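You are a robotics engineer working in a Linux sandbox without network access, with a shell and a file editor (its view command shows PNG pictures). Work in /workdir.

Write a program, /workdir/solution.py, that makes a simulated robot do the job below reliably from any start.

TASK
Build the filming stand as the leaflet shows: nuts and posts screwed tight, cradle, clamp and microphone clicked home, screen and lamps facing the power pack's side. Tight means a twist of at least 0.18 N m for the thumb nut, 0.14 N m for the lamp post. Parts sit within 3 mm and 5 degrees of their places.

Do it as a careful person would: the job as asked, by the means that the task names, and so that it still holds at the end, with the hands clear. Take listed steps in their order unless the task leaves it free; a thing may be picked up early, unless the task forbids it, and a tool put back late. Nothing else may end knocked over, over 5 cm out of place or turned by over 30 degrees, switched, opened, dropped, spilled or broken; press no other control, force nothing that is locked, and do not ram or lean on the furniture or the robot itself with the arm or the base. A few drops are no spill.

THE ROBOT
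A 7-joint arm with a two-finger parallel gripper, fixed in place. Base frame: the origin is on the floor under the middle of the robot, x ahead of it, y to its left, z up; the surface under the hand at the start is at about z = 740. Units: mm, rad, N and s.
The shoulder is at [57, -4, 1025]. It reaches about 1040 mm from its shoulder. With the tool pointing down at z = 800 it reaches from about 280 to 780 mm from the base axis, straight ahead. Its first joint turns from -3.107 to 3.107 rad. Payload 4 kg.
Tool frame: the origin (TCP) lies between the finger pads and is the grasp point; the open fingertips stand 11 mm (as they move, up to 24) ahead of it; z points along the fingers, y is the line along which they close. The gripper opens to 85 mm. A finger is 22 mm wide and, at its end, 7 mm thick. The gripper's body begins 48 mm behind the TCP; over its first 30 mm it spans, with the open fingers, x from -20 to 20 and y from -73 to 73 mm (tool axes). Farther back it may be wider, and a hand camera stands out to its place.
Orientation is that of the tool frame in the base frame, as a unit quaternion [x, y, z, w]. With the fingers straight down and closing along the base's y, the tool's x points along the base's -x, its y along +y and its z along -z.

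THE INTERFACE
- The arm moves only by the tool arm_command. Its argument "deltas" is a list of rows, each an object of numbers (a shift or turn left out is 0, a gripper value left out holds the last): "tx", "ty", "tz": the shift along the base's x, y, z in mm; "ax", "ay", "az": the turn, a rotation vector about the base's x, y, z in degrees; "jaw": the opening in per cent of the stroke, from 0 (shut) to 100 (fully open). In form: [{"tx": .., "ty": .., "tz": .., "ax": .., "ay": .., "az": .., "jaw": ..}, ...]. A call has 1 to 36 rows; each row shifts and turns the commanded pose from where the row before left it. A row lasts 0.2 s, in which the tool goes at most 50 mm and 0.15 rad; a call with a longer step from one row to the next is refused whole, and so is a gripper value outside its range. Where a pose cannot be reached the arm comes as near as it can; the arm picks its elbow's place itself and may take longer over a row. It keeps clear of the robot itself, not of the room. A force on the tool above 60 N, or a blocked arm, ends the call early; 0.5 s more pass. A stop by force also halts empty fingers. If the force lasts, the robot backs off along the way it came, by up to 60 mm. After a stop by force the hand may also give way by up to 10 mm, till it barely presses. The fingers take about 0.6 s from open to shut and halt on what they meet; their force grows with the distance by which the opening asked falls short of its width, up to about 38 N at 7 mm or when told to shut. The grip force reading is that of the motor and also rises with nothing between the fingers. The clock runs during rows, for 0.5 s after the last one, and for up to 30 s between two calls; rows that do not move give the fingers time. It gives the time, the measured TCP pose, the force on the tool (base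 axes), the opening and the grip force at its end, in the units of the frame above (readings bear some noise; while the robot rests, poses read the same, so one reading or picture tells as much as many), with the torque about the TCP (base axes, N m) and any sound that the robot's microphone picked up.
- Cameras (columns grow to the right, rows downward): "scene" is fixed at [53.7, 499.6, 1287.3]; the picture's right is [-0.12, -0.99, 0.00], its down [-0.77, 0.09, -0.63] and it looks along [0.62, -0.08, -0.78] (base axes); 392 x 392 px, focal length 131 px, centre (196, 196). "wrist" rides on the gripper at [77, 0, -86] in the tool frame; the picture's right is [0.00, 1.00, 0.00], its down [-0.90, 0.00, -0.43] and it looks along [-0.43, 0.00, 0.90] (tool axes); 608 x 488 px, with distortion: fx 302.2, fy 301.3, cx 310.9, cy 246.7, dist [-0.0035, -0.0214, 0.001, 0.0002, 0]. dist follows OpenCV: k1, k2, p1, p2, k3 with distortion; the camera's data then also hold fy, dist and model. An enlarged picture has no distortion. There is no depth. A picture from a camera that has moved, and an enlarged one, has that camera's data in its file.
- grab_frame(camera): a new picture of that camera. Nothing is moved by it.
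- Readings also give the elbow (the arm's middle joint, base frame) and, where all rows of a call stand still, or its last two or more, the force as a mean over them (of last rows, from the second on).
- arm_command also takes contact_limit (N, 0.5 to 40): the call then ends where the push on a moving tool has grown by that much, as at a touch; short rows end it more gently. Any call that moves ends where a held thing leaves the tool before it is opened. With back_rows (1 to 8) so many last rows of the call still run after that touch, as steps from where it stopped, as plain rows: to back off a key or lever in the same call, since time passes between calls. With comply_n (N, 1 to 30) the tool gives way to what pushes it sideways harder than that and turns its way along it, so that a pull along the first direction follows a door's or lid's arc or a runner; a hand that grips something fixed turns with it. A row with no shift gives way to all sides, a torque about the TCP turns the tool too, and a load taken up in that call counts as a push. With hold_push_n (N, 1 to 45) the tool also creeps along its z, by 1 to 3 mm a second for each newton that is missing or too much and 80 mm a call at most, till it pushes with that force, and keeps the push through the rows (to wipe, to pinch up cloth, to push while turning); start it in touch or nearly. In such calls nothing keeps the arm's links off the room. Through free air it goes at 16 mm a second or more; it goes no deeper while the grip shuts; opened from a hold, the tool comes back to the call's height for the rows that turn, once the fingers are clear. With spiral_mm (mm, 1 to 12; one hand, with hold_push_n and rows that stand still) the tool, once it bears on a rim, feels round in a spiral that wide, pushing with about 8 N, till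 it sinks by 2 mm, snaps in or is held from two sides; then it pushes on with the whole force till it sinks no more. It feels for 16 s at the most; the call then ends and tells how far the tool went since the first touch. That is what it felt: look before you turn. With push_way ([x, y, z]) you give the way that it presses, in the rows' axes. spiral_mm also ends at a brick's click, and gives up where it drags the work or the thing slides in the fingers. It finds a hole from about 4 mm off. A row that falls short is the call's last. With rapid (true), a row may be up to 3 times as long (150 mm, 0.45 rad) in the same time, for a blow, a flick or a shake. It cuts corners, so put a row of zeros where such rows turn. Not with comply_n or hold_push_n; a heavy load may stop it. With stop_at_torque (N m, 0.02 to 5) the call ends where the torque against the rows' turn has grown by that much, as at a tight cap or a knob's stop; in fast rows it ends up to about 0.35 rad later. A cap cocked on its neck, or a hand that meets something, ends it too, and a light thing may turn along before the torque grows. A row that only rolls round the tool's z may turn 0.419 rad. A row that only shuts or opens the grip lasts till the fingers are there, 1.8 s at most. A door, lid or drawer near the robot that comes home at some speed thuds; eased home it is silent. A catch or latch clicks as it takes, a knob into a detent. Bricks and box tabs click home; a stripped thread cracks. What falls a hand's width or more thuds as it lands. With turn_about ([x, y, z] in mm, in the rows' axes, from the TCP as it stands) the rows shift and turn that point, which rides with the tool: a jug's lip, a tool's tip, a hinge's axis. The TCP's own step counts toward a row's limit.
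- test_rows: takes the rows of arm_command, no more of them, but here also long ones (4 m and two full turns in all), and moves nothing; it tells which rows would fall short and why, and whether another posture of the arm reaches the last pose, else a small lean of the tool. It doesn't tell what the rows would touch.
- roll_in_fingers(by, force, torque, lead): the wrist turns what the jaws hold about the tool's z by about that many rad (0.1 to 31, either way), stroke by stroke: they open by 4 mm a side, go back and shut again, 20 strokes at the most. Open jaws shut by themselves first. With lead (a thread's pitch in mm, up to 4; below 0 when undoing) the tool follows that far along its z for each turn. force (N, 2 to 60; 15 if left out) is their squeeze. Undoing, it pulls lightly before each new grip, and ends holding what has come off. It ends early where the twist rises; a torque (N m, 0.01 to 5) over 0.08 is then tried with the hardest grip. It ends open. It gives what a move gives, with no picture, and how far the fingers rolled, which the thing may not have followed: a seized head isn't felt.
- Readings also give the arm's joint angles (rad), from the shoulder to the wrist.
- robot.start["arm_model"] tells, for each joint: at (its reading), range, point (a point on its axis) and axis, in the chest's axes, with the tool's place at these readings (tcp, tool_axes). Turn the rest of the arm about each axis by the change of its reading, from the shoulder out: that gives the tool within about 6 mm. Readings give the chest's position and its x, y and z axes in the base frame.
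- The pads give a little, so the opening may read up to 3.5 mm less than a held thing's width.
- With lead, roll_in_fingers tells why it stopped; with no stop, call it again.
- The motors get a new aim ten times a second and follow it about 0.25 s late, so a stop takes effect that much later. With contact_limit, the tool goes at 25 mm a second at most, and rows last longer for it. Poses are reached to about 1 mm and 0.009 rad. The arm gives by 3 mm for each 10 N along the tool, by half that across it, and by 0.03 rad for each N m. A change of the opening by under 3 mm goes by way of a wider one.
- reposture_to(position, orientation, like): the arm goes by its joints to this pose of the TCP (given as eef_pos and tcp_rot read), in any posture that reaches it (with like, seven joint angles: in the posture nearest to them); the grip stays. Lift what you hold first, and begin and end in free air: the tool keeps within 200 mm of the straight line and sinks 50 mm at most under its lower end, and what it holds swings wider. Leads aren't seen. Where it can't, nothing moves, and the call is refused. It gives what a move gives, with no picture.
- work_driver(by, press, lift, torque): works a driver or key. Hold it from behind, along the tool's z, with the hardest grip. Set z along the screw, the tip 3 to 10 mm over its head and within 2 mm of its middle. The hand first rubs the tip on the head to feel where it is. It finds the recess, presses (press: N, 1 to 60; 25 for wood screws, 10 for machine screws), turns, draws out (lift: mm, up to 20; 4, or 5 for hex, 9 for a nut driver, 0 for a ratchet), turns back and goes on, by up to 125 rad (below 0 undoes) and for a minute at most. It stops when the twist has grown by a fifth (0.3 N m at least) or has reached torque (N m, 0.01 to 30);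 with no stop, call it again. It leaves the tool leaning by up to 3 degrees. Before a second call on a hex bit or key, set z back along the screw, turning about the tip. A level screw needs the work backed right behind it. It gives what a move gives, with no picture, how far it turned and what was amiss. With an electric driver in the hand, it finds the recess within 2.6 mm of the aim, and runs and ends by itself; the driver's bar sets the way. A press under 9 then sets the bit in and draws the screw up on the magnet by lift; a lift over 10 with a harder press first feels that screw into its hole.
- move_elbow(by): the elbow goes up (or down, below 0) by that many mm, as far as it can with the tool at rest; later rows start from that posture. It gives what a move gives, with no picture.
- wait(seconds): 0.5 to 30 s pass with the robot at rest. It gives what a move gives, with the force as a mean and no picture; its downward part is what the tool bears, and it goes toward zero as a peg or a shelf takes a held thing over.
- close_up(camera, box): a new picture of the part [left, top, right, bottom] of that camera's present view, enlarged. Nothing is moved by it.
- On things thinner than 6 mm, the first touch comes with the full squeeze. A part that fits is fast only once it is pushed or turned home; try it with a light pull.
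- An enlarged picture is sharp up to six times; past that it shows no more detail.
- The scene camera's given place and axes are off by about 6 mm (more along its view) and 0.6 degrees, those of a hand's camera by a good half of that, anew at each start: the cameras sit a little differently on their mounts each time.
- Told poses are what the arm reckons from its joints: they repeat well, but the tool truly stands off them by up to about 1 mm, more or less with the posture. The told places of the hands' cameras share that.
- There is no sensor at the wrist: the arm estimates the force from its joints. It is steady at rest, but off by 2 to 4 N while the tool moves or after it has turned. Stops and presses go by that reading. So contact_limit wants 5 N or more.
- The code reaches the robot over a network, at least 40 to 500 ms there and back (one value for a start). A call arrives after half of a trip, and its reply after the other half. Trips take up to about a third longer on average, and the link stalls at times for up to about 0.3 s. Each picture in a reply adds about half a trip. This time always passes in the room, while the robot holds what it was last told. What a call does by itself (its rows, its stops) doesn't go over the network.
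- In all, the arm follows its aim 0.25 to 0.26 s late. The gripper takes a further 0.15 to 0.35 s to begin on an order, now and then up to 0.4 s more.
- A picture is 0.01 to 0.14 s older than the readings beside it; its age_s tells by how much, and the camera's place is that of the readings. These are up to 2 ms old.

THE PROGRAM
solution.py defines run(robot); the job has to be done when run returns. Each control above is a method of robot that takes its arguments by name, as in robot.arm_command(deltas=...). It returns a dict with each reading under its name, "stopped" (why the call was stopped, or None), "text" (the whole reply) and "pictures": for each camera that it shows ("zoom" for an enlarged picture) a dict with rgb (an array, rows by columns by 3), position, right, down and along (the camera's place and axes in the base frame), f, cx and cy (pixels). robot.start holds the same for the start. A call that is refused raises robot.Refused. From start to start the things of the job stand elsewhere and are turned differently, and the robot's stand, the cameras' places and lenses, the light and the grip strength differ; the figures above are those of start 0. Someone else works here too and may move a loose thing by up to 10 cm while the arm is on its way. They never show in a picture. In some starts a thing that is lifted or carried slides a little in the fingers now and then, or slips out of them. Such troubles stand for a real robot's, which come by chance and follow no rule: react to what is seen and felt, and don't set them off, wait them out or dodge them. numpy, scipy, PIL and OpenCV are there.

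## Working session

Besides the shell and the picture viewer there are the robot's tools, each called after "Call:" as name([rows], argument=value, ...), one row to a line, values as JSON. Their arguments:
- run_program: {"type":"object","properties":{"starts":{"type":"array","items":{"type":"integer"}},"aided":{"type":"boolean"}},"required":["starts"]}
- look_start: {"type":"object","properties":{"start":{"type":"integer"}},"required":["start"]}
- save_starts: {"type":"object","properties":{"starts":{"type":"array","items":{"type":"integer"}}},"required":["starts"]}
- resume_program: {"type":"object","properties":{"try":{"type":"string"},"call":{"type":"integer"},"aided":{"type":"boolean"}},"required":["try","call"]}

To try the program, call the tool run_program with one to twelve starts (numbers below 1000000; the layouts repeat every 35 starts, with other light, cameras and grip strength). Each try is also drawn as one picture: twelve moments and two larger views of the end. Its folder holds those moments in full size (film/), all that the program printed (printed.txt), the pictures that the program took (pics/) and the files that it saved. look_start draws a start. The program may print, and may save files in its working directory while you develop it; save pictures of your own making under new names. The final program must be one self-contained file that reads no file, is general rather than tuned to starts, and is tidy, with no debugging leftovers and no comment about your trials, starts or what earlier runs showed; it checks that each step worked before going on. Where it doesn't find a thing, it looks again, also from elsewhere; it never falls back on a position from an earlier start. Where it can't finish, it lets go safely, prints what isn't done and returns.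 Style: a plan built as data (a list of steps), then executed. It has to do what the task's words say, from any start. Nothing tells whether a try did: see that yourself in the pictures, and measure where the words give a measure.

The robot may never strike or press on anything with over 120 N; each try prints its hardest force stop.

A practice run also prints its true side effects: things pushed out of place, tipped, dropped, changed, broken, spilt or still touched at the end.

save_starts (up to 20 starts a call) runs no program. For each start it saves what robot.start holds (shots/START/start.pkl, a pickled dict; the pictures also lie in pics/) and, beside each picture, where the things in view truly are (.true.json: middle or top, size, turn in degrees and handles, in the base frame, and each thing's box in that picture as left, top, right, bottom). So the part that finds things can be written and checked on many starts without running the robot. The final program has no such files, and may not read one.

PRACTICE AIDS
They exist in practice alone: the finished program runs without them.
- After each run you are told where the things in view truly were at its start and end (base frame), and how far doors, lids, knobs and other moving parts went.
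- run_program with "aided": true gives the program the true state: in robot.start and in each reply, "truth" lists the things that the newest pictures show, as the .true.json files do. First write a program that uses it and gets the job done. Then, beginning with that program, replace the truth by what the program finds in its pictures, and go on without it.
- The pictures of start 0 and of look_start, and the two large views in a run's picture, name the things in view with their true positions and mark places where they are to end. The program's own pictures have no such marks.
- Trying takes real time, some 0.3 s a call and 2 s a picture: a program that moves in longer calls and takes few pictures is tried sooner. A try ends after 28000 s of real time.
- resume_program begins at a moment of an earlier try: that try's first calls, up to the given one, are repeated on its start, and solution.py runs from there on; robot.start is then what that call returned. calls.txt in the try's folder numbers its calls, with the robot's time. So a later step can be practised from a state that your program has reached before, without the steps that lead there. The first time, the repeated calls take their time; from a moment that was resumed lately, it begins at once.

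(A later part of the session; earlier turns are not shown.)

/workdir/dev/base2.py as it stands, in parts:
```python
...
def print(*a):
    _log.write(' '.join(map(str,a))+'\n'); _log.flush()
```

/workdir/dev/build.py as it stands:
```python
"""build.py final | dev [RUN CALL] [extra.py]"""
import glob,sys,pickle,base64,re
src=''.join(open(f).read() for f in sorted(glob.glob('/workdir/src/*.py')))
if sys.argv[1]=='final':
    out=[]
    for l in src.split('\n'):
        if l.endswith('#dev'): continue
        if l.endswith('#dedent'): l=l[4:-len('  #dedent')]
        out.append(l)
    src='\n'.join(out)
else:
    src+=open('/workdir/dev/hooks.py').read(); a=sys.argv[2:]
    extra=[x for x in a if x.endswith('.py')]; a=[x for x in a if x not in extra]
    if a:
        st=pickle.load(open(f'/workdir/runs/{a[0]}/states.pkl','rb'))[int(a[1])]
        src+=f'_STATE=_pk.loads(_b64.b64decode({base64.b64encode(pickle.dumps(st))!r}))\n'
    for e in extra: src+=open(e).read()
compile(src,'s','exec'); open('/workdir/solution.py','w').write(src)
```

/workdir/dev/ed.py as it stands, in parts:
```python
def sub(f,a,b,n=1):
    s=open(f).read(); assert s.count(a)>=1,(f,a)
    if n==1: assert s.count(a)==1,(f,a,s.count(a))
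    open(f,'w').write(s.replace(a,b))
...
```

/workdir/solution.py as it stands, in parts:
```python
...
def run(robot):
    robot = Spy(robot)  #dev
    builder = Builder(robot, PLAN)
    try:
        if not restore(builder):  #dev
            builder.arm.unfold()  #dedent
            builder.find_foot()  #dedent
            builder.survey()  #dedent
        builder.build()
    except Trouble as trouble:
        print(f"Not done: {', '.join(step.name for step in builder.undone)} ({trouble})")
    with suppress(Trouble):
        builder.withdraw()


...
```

```bash
cd /workdir && sed -n 421,830p src/f_builder.py
```

```text
    # ------------------------------------------------------------ holding

    def close_on(self, part, grasp, views):
        """Puts the fingers round the part, watching that it stays where it is, and shuts them."""
        arm, name = self.arm, part.kind.name
        least = 0.14 if part.upset else 0.25

        def look_again():
            views.append(arm.picture(part.corners))
            self.scene.measure(part, views, 1.5, rise=1)
            if self.scene.match(part, views[-1:])[0] < least:
                raise Trouble(f"the {name} has moved")

        part.bad_grasps.append(part.pose @ grasp.hold)
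        self.travel(part.pose @ grasp.hold @ shift(z=-grasp.standoff), grasp.opening)
        look_again()
        if arm.move(part.pose @ grasp.hold, 4, contact_limit=10):
            log("  blocked", difference(arm.pose, part.pose @ grasp.hold), state(arm))  #dev
            if length(difference(arm.pose, part.pose @ grasp.hold)[:3]) > 3:
                raise Trouble(f"something is in the way to the {name}")
        look_again()
        if lowest(hand(arm.pose, grasp.grip.width)) < max(self.scene.level, lowest([part.body])) + 1 < self.scene.level + 4:
            swing = lowest(hand(arm.pose, grasp.opening)) - lowest(hand(arm.pose, grasp.grip.width))
            arm.skim(swing + 3, swing)
        arm.stay(3, opening=0)
        arm.pose = arm.measured()
        log("  shut", difference(inverse(arm.pose) @ part.pose, inverse(grasp.hold)), state(arm))  #dev
        if not max(grasp.grip.width - 4, grasp.grip.width / 2) < arm.opening < grasp.grip.width + 2.5:
            arm.stay(opening=grasp.opening)
            raise Trouble(f"the fingers missed the {name}")
        self.held, self.grasp = part, grasp
        self.in_hand = inverse(squared(inverse(part.pose) @ arm.pose, grasp.grip))
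        self.lift(grasp.way_out)
        part.holder, part.upset, part.bad_grasps = None, False, []

    def lift(self, way):
        """Takes the held part through these offsets; one that is caught is left where it was."""
        arm, part, start = self.arm, self.held, self.arm.pose
        for offset in way:
            free = arm.ease(drawn_in(shift(*offset) @ start, 730))
            log("  lifted", free, state(arm))  #dev
            self.feel_part()
            if not free:
                arm.ease(start)
                self.let_go(start @ self.in_hand)
                part.upset = True
                raise Trouble(f"the {part.kind.name} is caught")

    def has_slipped(self):
        return self.held is not None and self.arm.opening < 0.55 * self.grasp.grip.width

    def feel_part(self):
        if self.held:
            self.scene.place(self.held, self.arm.pose @ self.in_hand)
        if self.has_slipped():
            raise Trouble(f"the {self.held.kind.name} has slipped out")

    def watch_part(self, view):
        """Follows a part that has slid down or swung in the fingers."""
        shape, pose = self.held.kind.shape, view.tool @ self.in_hand
        frame = shift(*carry(pose, self.grasp.grip.point)) @ pointing_down(heading(view.tool[:3, 1]) - 90)

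        def fitted(change, spread, reach):
            found = fit(shape, frame @ change @ inverse(frame) @ pose, [view], spread, reach, frame=frame)
            return edge_match(shape, found, view)[0], found

        kept = fitted(np.eye(4), (0.1, 0.1, 0.1, 0.1, 0.2, 0.2), 0.5)[0]
        changes = [shift(z=drop) @ turn(y=swing) for drop in (0, 3, 6, 9, 12, 16, -3, -6) for swing in (0, -7, 7)]
        match, found = max((fitted(change, (0.3, 0.1, 2, 0.1, 3, 0.2), 2) for change in changes[:1 if kept > 0.7 else None]),
                           key=lambda item: item[0] - length(difference(item[1], pose)[3:]) / 100)
        log("   hold", "SLID" if match > kept + 0.16 else "", difference(inverse(frame) @ found, inverse(frame) @ pose), kept, match, snap(view, (shape, found)))  #dev
        if match > kept + 0.16:
            self.in_hand = inverse(view.tool) @ found
        self.scene.place(self.held, view.tool @ self.in_hand)
        view.fingers.append(self.held.body)

    def look_past_part(self, goal):
        """A view of the held part and the place that it goes to."""
        corners = self.held.kind.shape.corners
        view = self.arm.picture(np.vstack([carry(goal, corners * [1, 1, 0]), carry(self.arm.pose @ self.in_hand, corners)]), 18)
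        self.watch_part(view)
        return view

    def height_over(self, goal):
        return (self.arm.measured() @ self.in_hand)[2, 3] - goal[2, 3]

    def over(self, goal, height):
        """The tool pose that holds the part this high above the goal."""
        return shift(z=height) @ goal @ inverse(self.in_hand)

    def lower(self, goal, heights, force=7.0):
        """Lowers the part by way of these heights, and tells whether a touch stopped it."""
        first, *others = [self.over(goal, height) for height in heights]
        stopped = self.arm.follow(straight(self.arm.pose, first, 5) + others, contact_limit=force)
        log("  lowered", bool(stopped), difference(self.arm.measured() @ self.in_hand, goal), state(self.arm))  #dev
        self.feel_part()
        return bool(stopped)

    def let_go(self, pose):
        """Leaves the part, which now has this pose, and draws the hand back."""
        self.scene.place(self.held, pose)
        self.held = None
        self.arm.stay(opening=self.grasp.grip.width + 10)
        self.draw_back()

    def draw_back(self):
        self.arm.move(drawn_in(self.arm.pose @ shift(z=-STANDOFF)), 8)

    def set_down(self, goal):
        self.travel(self.over(goal, 40))
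        self.look_past_part(goal)
        self.lower(goal, [*range(40, 5, -5), *np.arange(4, -8, -1.5)])
        if self.height_over(goal) > 8:
            raise Trouble("something lies where the part was to be set down")
        self.held.upset = goal[2, 2] < 0.99
        self.let_go(goal)

    def put_back(self):
        """Frees the hand: the part goes back to where it was or, failing that, to a free place."""
        part, origin = self.held, self.grasp.origin
        with suppress(Trouble):
            self.set_down(origin)
        for rest in self.scene.rests(part, [origin] if self.held else []):
            self.set_down(rest)

    def shove(self, part):
        """Pushes a part along the table, with the fingers shut."""
        arm = self.arm
        start, offset = choose_shove(self.scene, part)
        log("  SHOVE", polar(start), offset)  #dev
        self.travel(start @ shift(z=-STANDOFF), 0)
        if arm.move(shift(z=3) @ start, 4, contact_limit=8):
            raise Trouble(f"something is in the way to the {part.kind.name}")
        arm.skim(4)
        start = arm.pose
        arm.move(shift(*offset) @ start, 5, contact_limit=8)
        log("  shoved", difference(arm.pose, start), state(arm))  #dev
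        part.pose, part.upset = arm.pose @ inverse(start) @ part.pose, True
        arm.move(shift(*-4 * offset / length(offset)) @ arm.pose)
        self.draw_back()

    def rearrange(self, part, seats, rise, views):
        """Brings a part to a free place, by a grasp if there is one."""
        grasp = choose_regrasp(self.scene, part, seats, rise)
        if grasp:
            self.close_on(part, grasp, views)
            self.set_down(grasp.goal)
        else:
            self.shove(part)

    def take(self, step):
        """Takes a part in a grasp that suits its seat, unless it is there already, and tells it.

        One that is too far or has toppled is set down anew first.
        """
        kind = KINDS[step.kind]
        for _ in range(6):
            part, views = self.find(kind, [(kind.shape, self.seat_of(step))])
            if not step.fast and self.is_seated(step, part, 2):
                return part
            seats = [self.seat_of(step) @ twin for twin in kind.twins]
            rise = step.depth if part.on_stand else 15 if part.holder else 0.5
            direct = fitting_grasp(self.scene, part, seats, rise)
            if direct:
                self.close_on(part, direct, views)
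                return part
            self.rearrange(part, seats, rise, views)
        raise Trouble(f"the {kind.name} can't be brought into a good grasp")

    def make_room(self, step):
        """Sets aside the loose parts that stand where this step's part goes, or would be caught under it."""
        shape, seat = KINDS[step.kind].shape, self.seat_of(step)
        column = [(shape, shift(z=-drop) @ seat) for drop in np.arange(0, seat[2, 3] - self.scene.level, 10)]

        def hinders(part):
            return gap(column[:1], [part.body]) < 2 if part.holder else gap(column, [part.body]) < 10

        for name in sorted({part.kind.name for part in self.scene.loose() if hinders(part)} - {step.kind}):
            for _ in range(KINDS[name].count):
                if any(hinders(part) for part in self.scene.loose(name)):
                    part, views = self.find(KINDS[name], column)
                    self.rearrange(part, [], 15, views)

    # ------------------------------------------------------------ fitting

    def seat_of(self, step):
        base, front = self.built[step.base], heading(self.built["foot"].pose[:3, 0])
        askew = wrapped(heading(base.pose[:3, 0]) - front, 180) if base.kind.period >= 180 else 0
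        return shift(*carry(base.pose, step.seat)) @ turn(z=front + askew)

    def goal_of(self, step):
        """That one of the seat's like poses which the grasp was chosen for."""
        seats = [self.seat_of(step) @ twin for twin in KINDS[step.kind].twins]
        return max(seats, key=lambda seat: seat[:3, 0] @ self.grasp.goal[:3, 0])

    def aim(self, step, doubting):
        """Brings the part just above its seat, with both measured in the same pictures."""
        arm, scene, base = self.arm, self.scene, self.built[step.base]
        views = []
        self.travel(self.over(self.goal_of(step), max(step.depth + 28, scene.level + 75 - self.seat_of(step)[2, 3])))
        for height in (step.depth + 7, step.depth + 3):
            views.append(self.look_past_part(self.goal_of(step)))
            scene.measure(self.built["foot"], views, 2, 0, spin=0.1)
            scene.measure(base, views, 1.2, slide=0.5 if step.tippy else 0.25, spin=1 if step.tippy else 0.05)
            match, share = scene.match(base, views[-1:])
            if doubting and share > 0.12 and match < 0.3:
                raise Trouble(f"the {step.base} has moved")
            arm.move(self.over(self.goal_of(step), height), 5, contact_limit=7)
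            self.feel_part()
        arm.pose = arm.measured()

    def probe(self, step):
        """Finds the way into a base that tips easily, by light touches under which it must stay still. Tells the goal."""
        arm, base = self.arm, self.built[step.base]

        def lean():
            view = self.look_past_part(goal)
            seen = settle(*base.body, [view], 4, self.scene.screens(base.body, [view], base))
            return length(difference(seen, base.pose)[:2])

        for aside in ((0, 0), (0, 0.8), (1.2, 0.4), (-1.2, 0.4), (0, -0.8), (2.4, 0.2), (-2.4, 0.2)):
            goal = self.seat_of(step) @ shift(*aside) @ inverse(self.seat_of(step)) @ self.goal_of(step)
            touched = self.lower(goal, step.depth + np.arange(6 if any(aside) else 3, -11, -2.0), 5)
            leaning = lean()  #dev
            log("  probe", aside, touched, leaning)  #dev
            if not touched and lean() < 2:
                return goal
            arm.move(self.over(goal, step.depth + 6), 4)
        raise Trouble(f"the {step.kind} did not go in")

    def insert(self, step):
        """Lowers the part onto its seat or its thread; where it bears on a rim, it feels for the way in.

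        Tells whether it was felt to be home; if not, it is far enough in to sink home when let go.
        """
        arm = self.arm
        goal = self.probe(step) if step.tippy else self.goal_of(step)

        def home():
            return "snap" in arm.heard if step.click else self.height_over(goal) < step.thread + 1.8

        def entered():
            return not step.fast and self.height_over(goal) < step.depth - 8

        entry = np.arange(step.depth + 3, max(step.depth - 6, step.thread + 3), -1.5) - 14 * step.tippy
        self.lower(goal, [*entry, *np.arange(entry[-1] - 3, step.thread + 3, -4), *(step.thread + np.arange(3, -5, -1.5))])
        if not home():
            self.look_past_part(goal)
        for width in (2, 3.5):
            if not home() and not step.tippy and not (entered() and width > 2):
                arm.stay(8, hold_push_n=22 if step.click else 9, spiral_mm=width, push_way=[0, 0, -1])
                log("  spiral", difference(arm.measured() @ self.in_hand, goal), state(arm))  #dev
                self.feel_part()
        if not (home() or entered()):
            raise Trouble(f"the {step.kind} did not go in")
        return home()

    def run_down(self, step):
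        """Spins the part most of the way down its thread, in long strokes with a light grip."""
        arm, width = self.arm, self.grasp.grip.width
        bottom = (self.seat_of(step) @ self.grasp.hold)[2, 3]
        left = 360 * step.thread / PITCH - 100
        for _ in range(12):
            begin = polar(arm.pose)[3]
            stroke = min(left, begin + 337)
            arm.roll(stroke, PITCH * stroke / 360, stop_at_torque=0.3)
            left -= begin - polar(arm.pose)[3]
            log("  stroke", left, self.height_over(self.seat_of(step)), state(arm))  #dev
            arm.stay(opening=width + 9)
            back = 30 * int(((-22 if left > 20 else -90) - polar(arm.pose)[3]) / 30)
            arm.roll(-back, arm.pose[2, 3] - bottom - 0.5 - PITCH * left / 360)
            if left <= 20:
                return
            arm.stay(opening=width - 5)

    def tighten(self, step):
        """Turns the part on till its twist stops the wrist, then firms it up by as much as that reading may err."""
        def stops(by, torque):
            reply = self.arm.call("roll_in_fingers", by=by, force=25, torque=torque, lead=PITCH)
            log("  rolled", by, torque, self.height_over(self.seat_of(step)), state(self.arm))  #dev
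            return "torque asked" in reply["text"]

        stopped = 0
        for _ in range(6):
            if stops(1 if stopped % 2 else 8, step.twist + 0.05):
                stopped += 1
                if stops(0.7, step.twist + 0.15) or stopped == 2:
                    return
            else:
                stopped = 0
        raise Trouble(f"the {step.kind} does not get tight")

    def is_seated(self, step, part, slack):
        """Whether the part's pose is its seat, within slack mm."""
        miss = part.middle - carry(self.seat_of(step), part.kind.shape.middle)
        turned = wrapped(heading(part.pose[:3, 0]) - heading(self.built["foot"].pose[:3, 0]), part.kind.period or 1)
        if length(miss) < 30: log("  seated", step.name, miss, turned, angle_between(part.pose[:3, 2], UP))  #dev
        return length(miss) < slack and angle_between(part.pose[:3, 2], UP) < 2 + slack and (abs(turned) < 1 + slack or step.thread > 0)

    def check(self, step, part, views):
        """Whether the part sits at its seat: plainly by these views, or else by close ones from two sides."""
        def sits(least, slack, **freedom):
            seat = part.pose
            good = (self.scene.measure(part, views, 3, least, spin=3, **freedom) >= least and self.is_seated(step, part, slack))
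            self.scene.place(part, seat)
            return good

        if views and not part.kind.two_faced and sits(PLAIN, 2.5):
            return True
        views = self.look_round(part, 110)
        self.scene.measure(self.built["foot"], views, 3, 0.5)
        return sits(0.3, 5) if step.fast else sits(PRESENT, 3, rise=3, tilt=2)

    def fit_part(self, step, doubting):
        """Fits the held part and lets go of it. Tells a view of it, if it was felt to be home."""
        part, self.arm.heard = self.held, ""
        self.aim(step, doubting)
        home = self.insert(step)
        part.holder, part.upset = self.built[step.base], True
        try:
            if step.thread:
                self.run_down(step)
                self.tighten(step)
        finally:
            self.let_go(self.goal_of(step))
        return [self.arm.picture(part.corners, 15)] if home else []

    def attempt(self, step):
        fresh = self.held is None
        if fresh:
            self.make_room(step)
        part = self.held or self.take(step)
        views = self.fit_part(step, fresh) if self.held else []
        part.holder, part.upset = self.built[step.base], False
        if not self.check(step, part, views):
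            part.upset = True
            raise Trouble(f"the {step.name} does not sit right")
        part.fitted = True
        self.built[step.name] = part

    def inspect(self, views):
        """Goes over the stand; a step whose part has left its seat counts as undone, with all that rests on it."""
        for step in self.plan:
            part = self.built.get(step.name)
            if not part or step.locked or step.thread or self.scene.match(part, views)[1] < 0.15:
                continue
            if not self.check(step, part, views):
                log("  UNDONE", step.name)  #dev
                part.upset = True
                for each in (part, *self.scene.riders(part)):
                    each.fitted = False
                self.built = {name: thing for name, thing in self.built.items() if thing.fitted}

    def recover(self, step, regrasp):
        """Gets the hand into free air and looks for what may have changed."""
        arm, part = self.arm, self.held
        arm.pause()
        slipped = self.has_slipped()
        if slipped:
            self.held = None
            self.scene.forget(part)
            self.scene.former[part.kind] += [self.grasp.origin, self.grasp.goal, shift(z=step.depth / 2) @ self.grasp.goal]
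        if self.held:
            self.lift([(step.depth + 10) * UP])
        else:
            self.draw_back()
        views = self.find_stand()
        if slipped:
            self.seek(part.middle)
        self.inspect(views)
        if self.held and (regrasp or not self.grasp.direct or step is not self.undone[0]):
            self.put_back()

    @property
    def undone(self):
        return [step for step in self.plan if step.name not in self.built]

    def build(self):
        """Works off the plan's first undone step, again and again, till a last look over the stand finds none."""
        tries, trouble = Counter(), None
        while self.undone:
            step = self.undone[0]
            tries[step.name] += 1
            if tries[step.name] > 9 or isinstance(trouble, Impasse):
                raise trouble or Trouble(f"the {step.name} does not stay in its place")
            try:
                if trouble:
                    self.recover(step, tries[step.name] % 3 == 1)
                if not trouble: save(self)  #dev
                trouble = None
                log("STEP", self.undone[0].name)  #dev
                self.attempt(self.undone[0])
                if not self.undone:
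                    save(self)  #dev
                    self.inspect(self.find_stand())
            except Trouble as new:
                log("TROUBLE", new)  #dev
                trouble = new

    def withdraw(self):
        """Puts back what the hand still holds, and raises the hand clear of the work."""
        if self.held and not self.has_slipped():
            with suppress(Trouble):
                self.lift([30 * UP])
                self.put_back()
        if self.held:
            self.arm.ease(shift(z=self.scene.level - lowest(self.load(self.arm.pose))) @ self.arm.pose, 7)
            self.let_go(self.arm.pose @ self.in_hand)
        self.arm.move(drawn_in(shift(z=max(0.0, self.scene.level + 330 - self.arm.pose[2, 3])) @ self.arm.pose, 700))
```

```bash
cd /workdir && cat dev/ed.py && python3 - <<'E'
exec(open('/workdir/dev/ed.py').read())
sub(G,'''    except Trouble as trouble:
        print(''','''    except Exception as trouble:
        print(''')
E
python3 dev/build.py final && wc solution.py && awk 'length>120' solution.py | wc -l && awk 'length>120 {print FILENAME":"FNR": "length}' solution.py | head -80; python3 -m pyflakes solution.py 2>&1 | head; tail -5 /tmp/t33.txt; cat dev/t19.py
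```

```text
def sub(f,a,b,n=1):
    s=open(f).read(); assert s.count(a)>=1,(f,a)
    if n==1: assert s.count(a)==1,(f,a,s.count(a))
    open(f,'w').write(s.replace(a,b))
def between(f,a,b,new):
    s=open(f).read(); i=s.index(a); j=s.index(b,i) if b else len(s); open(f,'w').write(s[:i]+new+s[j:])
A,B,C,D,E,F,G=[f'/workdir/src/{n}.py' for n in ('a_geometry','b_models','c_vision','d_arm','e_scene','f_builder','g_plan')]
  2223  13020 111191 solution.py
43
solution.py:227: 121
solution.py:255: 131
solution.py:366: 124
solution.py:367: 130
solution.py:368: 133
solution.py:374: 126
solution.py:377: 126
solution.py:709: 124
solution.py:732: 122
solution.py:800: 130
solution.py:817: 121
solution.py:828: 127
solution.py:840: 127
solution.py:847: 123
solution.py:976: 125
solution.py:1074: 123
solution.py:1133: 121
solution.py:1169: 125
solution.py:1218: 121
solution.py:1310: 129
solution.py:1315: 123
solution.py:1316: 125
solution.py:1360: 124
solution.py:1369: 131
solution.py:1430: 128
solution.py:1468: 128
solution.py:1481: 133
solution.py:1497: 127
solution.py:1520: 123
solution.py:1525: 121
solution.py:1543: 123
solution.py:1566: 122
solution.py:1620: 122
solution.py:1695: 124
solution.py:1755: 124
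solution.py:1818: 124
solution.py:1863: 125
solution.py:1873: 128
solution.py:2003: 122
solution.py:2034: 123
solution.py:2082: 136
solution.py:2088: 128
solution.py:2145: 123
python3.13: No module named pyflakes
020 155: FALSE foot, FALSE microphone
020 156: FALSE foot, FALSE microphone
020 157: FALSE foot, FALSE microphone
020 158: FALSE foot, thumb nut 0.64/0.57, lamp 0.59/0.46, FALSE clamp, FALSE microphone
020 160: FALSE foot, FALSE clamp, FALSE microphone
exec(open('/workdir/dev/lib.py').read()); exec(open('src/g_plan.py').read())
KN={v[0]:k for k,v in NAMES.items()}; BY={KN[k.shape]:k for k in KINDS.values() if k.shape in KN}
def scene_of(s):
    b=Builder.__new__(Builder); b.scene=sc=Scene(); b.built={}; seen=[]
    for t in truth(s):
        if t['name'] in BY and not any(o.kind is BY[t['name']] and length(o.pose[:3,3]-tpose(t)[:3,3])<5 for o in sc.things): sc.things.append(Thing(BY[t['name']],tpose(t)))
    bar=sc.named('cross bar')[0]
    if not sc.named('foot'):
        yaw=-45 if abs(wrapped(heading(bar.pose[:3,0])+45,180))<22 else -90
        sc.things.append(Thing(KINDS['foot'],shift(*bar.pose[:2,3],740)@turn(z=yaw)@shift(y=-145)))
    for t in list(sc.things):
        h={'cross bar':'bar rest','phone':'phone block','cradle':'cradle block','microphone':'microphone block'}.get(t.kind.name)
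        if h: t.holder=Thing(KINDS[h],shift(z=740-t.pose[2,3])@t.pose); sc.things.append(t.holder)
    F=sc.named('filter')
    if len(F)==2:
        h=Thing(KINDS['filter block'],shift(*(F[0].pose+F[1].pose)[:2,3]/2,740)@turn(z=heading(F[0].pose[:3,0]))); sc.things.append(h); F[0].holder=F[1].holder=h
    b.built['foot']=sc.named('foot')[0]; b.built['foot'].fitted=True; sc.note_ground(); sc.front=heading(b.built['foot'].pose[:3,0])
    return b
IMS=[]
class Dry(Builder):
    def find(s,kind,near):
        L=s.scene.loose(kind.name)
        if not L: raise KeyError
        return min(L,key=lambda p:gap(near,[p.body],100)),[]
    def close_on(s,p,g,v):
        s.held,s.grasp=p,g; k=p.kind; note=''
        a=angle_between((p.pose@g.hold)[:3,2],-UP); c=abs(90-angle_between((p.pose@g.hold)[:3,1],UP)); e=angle_between((g.goal@g.hold)[:3,2],-UP)
        if not g.direct: note+=f'regrasp(up{g.goal[2,2]:.0f}) '
        if a>1 or e>1 or g.grip is not k.grips[0]: note+=f'lean{a:.0f}'+(f'/{e:.0f}' if abs(a-e)>2 else '')+(f' cant{c:.0f}' if c>1 else '')+(f' g{k.grips.index(g.grip)}' if g.grip is not k.grips[0] else '')
        if len(g.way_out)>1: note+=f' aside{g.way_out[-1]}'
        if note: s.out.append(f'{k.name}:{note}')
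        p.holder=None
    def shove(s,p):
        t0=time.time(); pose,off=choose_shove(s.scene,p); s.out.append(f'SHOVE {polar(pose).round()} z{lowest(hand(pose,0))-s.scene.level:.0f} {off[:2].round()} {time.time()-t0:.0f}s')
        IMS.append(topview(s.scene,p.middle,200,400,[*hand(pose,0)[:2],(p.kind.shape,shift(*off)@p.pose)],p)); p.pose=shift(*off)@p.pose
        if is_clear([(p.kind.shape,shift(z=-6)@p.pose)],s.scene.bodies(p)):
            st=max(p.kind.stances,key=lambda st:st[2,:3]@p.pose[2,:3]); m=shift(*p.middle)
            if p.kind.period>=180: p.pose=m@turn_onto(p.pose[:3,:3]@st[2,:3],UP)@inverse(m)@p.pose
            p.pose=shift(z=s.scene.level-lowest([p.body]))@p.pose
    def set_down(s,goal): s.held.pose=goal; s.held=None
def dry(s):
    b=scene_of(s); b.__class__=Dry; b.out=[]; b.held=None; return b
def do(b,st):
    t0=time.time()
    try: b.make_room(st); p=b.take(st)
    except KeyError: p=Thing(KINDS[st.kind],np.eye(4)); b.scene.things.append(p)
    except Trouble as e: b.out.append(f'FAIL {e}'); p=b.scene.loose(st.kind)[0]
    if time.time()-t0>5: b.out.append(f'({time.time()-t0:.0f}s)')
    p.pose=b.seat_of(st); p.fitted=True; p.holder=b.built[st.base]; b.built[st.name]=p
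if __name__=='__main__':
  for s in map(int,sys.argv[1:]):
    b=dry(s); t00=time.time()
    for st in PLAN: do(b,st)
    print(s,f'{time.time()-t00:.0f}s',' | '.join(b.out),flush=True)
```

```bash
cd /workdir && cp solution.py /tmp/before.py && awk 'length>120 {print FNR": "$0}' solution.py
```

```text
227:                         *[disc(radius, z, at=(x, 0)) for radius, x in ((4.5, 94), (4.15, 40)) for z in (0, 7.8)]])], 3.0)
255:                       *mirrored([box((10.6, 73.4), (-7, 7), (6, 20), "wood"), box((15.6, 68.4), (-2.1, 2.1), (19.9, 20.1))])], 2.5)
366:     Kind("cross bar", BAR, 180, (Grip((0, 0, 4), 7, 30, CROSSWISE), *makeshift(7, 30, CROSSWISE, (-28, 0, 4), (28, 0, 4)))),
367:     Kind("thumb nut", NUT, 30, (Grip((0, 0, 10), 6, 27, ON_FLATS), *makeshift(6, 14.9, ENDWISE, (0, 0, 7.45))), 2, threaded=True),
368:     Kind("lamp post", POST, 30, (Grip((0, 0, 33), 11, 22.2, ON_FLATS), *makeshift(6, 22.2, ON_FLATS, (0, 0, 10))), 2, threaded=True),
374:                              *makeshift(6, 56, LENGTHWISE, (0, 0, 14)), *makeshift(6, 47.8, ENDWISE, (0, 0, 23.9))), 2, True),
377:                                *makeshift(6, 56.8, ENDWISE, (0, 0, 28.4), (-38, 0, 28.4), (38, 0, 28.4))), 1, True, leash=55),
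709:         if all(length(pose[:3, 3] - other[:3, 3]) > 4 * step or length(difference(pose, other)[3:]) > 40 for other in best):
732:                 scores += view.look_up(image, places[:, None] + carry(pose, points), 90, direction_of(along)).mean(axis=1)
800:             if length(aside) > radius + self.TILE * self.step / 2 or not inside[self.half:-self.half, self.half:-self.half].any():
817:         """The pose shifted along this view's line of sight to where the other views show the part best, with a score."""
828:                 colours = other.look_up(layers, carry(pose, spots) + moves[:, None], 0, 8 + np.searchsorted(self.names, names))
840:                 total += (hits / np.maximum(crowding, 1) - 0.2) @ trace.lengths * colour_match(self.shape, pose, view, screens)
847:             for around in np.linspace(0, period, max(1, int(period * np.sin(np.radians(down)) / spacing)), endpoint=False)]
976:     return [shift(*(start[:3, 3] + change[:3] * i / count)) @ turn(*(change[3:] * i / count)) @ shift(*-start[:3, 3]) @ start
1074:             excess = max(np.linalg.norm(steps[:, :3], axis=1).max() / 44, np.linalg.norm(steps[:, 3:], axis=1).max() / 7.8)
1133:     return middle @ turn_onto(pose[:3, 2], UP) @ inverse(middle) @ pose if angle_between(pose[:3, 2], UP) < 2.5 else pose
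1169:     """level is the table's height, front the heading of the foot's long side; former holds the last poses of lost things."""
1218:         solids = [solid.moved(inverse(thing.pose) @ rider.pose) for rider in riders for solid in rider.kind.shape.solids]
1310:             depth, nearest = min(((gap([part.body], [thing.body], 0), thing) for thing in self.things), key=lambda item: item[0])
1315:                 expected = any(kind.is_near(pose, other, 6) and kind.alike(pose, other, 12) for other in self.former[kind])
1316:                 found.append((sieve.evidence(pose, screens) + pose[2, 2] / 80 + expected / 16 - max(sunk - 3, 0) / 40, part))
1360:         self.ground = ConvexHull(np.vstack([thing.corners[:, :2] for thing in self.things if thing.kind.name != "leaflet"]))
1369:         places = np.stack(np.meshgrid(*map(np.arange, ground.min_bound, ground.max_bound, (8, 8)), [self.level]), axis=-1)[:, :, 0]
1430:                 options += [(awkward + 40 * tried + slant + 6 * abs(cant) + 2 * (grip.depth - depth), grip, leaned, cant, depth)
1468:         if (lowest(shut) > scene.level - 1.5 and reachable(end) and reachable(shift(z=70) @ end, 760) and is_clear(shut, others)
1481:     all_others, others = (sorted(scene.bodies(*pile, apart), key=lambda body: gap(own, [body], 60)) for apart in (None, part.holder))
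1497:         goal = choose_goal(scene, squared(hold, grip), grip, np.array(goals), all_others) if cost + tightness < least else None
1520:     rests = scene.rests(part, [turn(z=scene.front + yaw) @ stance for stance in kind.stances for yaw in range(0, 360, 45)])
1525:         return rest[2, 2] > 0.9 if kind.can_stand else not seats or fitting_grasp(without, Thing(kind, rest), seats, 0.5)
1543:         tips = pointing_down(heading(way) + side) @ turn(y=lean) @ shift(np.sign(lean) * PAD.high[0] / 2, 0, -fingertip(0))
1566:                     and passes(hand(pose, 0), [offset], others) and access(shift(*offset) @ pose, 0, others) == STANDOFF):
1620:         """Poses that lead up, and those that lead across and down to the goal, high enough to clear all that is known."""
1695:                         np.mean([Trace(view, PAD, at, 0.8, links).hits().mean() for _, at, (view,), _, links in sightings]))
1755:             return [self.look_at(thing.middle, max(distance, 1.5 * shape.radius), across + side) for side in (-15, 90, 195)]
1818:         if lowest(hand(arm.pose, grasp.grip.width)) < max(self.scene.level, lowest([part.body])) + 1 < self.scene.level + 4:
1863:         match, found = max((fitted(change, (0.3, 0.1, 2, 0.1, 3, 0.2), 2) for change in changes[:1 if kept > 0.7 else None]),
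1873:         view = self.arm.picture(np.vstack([carry(goal, corners * [1, 1, 0]), carry(self.arm.pose @ self.in_hand, corners)]), 18)
2003:         """Finds the way into a base that tips easily, by light touches under which it must stay still. Tells the goal."""
2034:         self.lower(goal, [*entry, *np.arange(entry[-1] - 3, step.thread + 3, -4), *(step.thread + np.arange(3, -5, -1.5))])
2082:         return length(miss) < slack and angle_between(part.pose[:3, 2], UP) < 2 + slack and (abs(turned) < 1 + slack or step.thread > 0)
2088:             good = (self.scene.measure(part, views, 3, least, spin=3, **freedom) >= least and self.is_seated(step, part, slack))
2145:             self.scene.former[part.kind] += [self.grasp.origin, self.grasp.goal, shift(z=step.depth / 2) @ self.grasp.goal]
```

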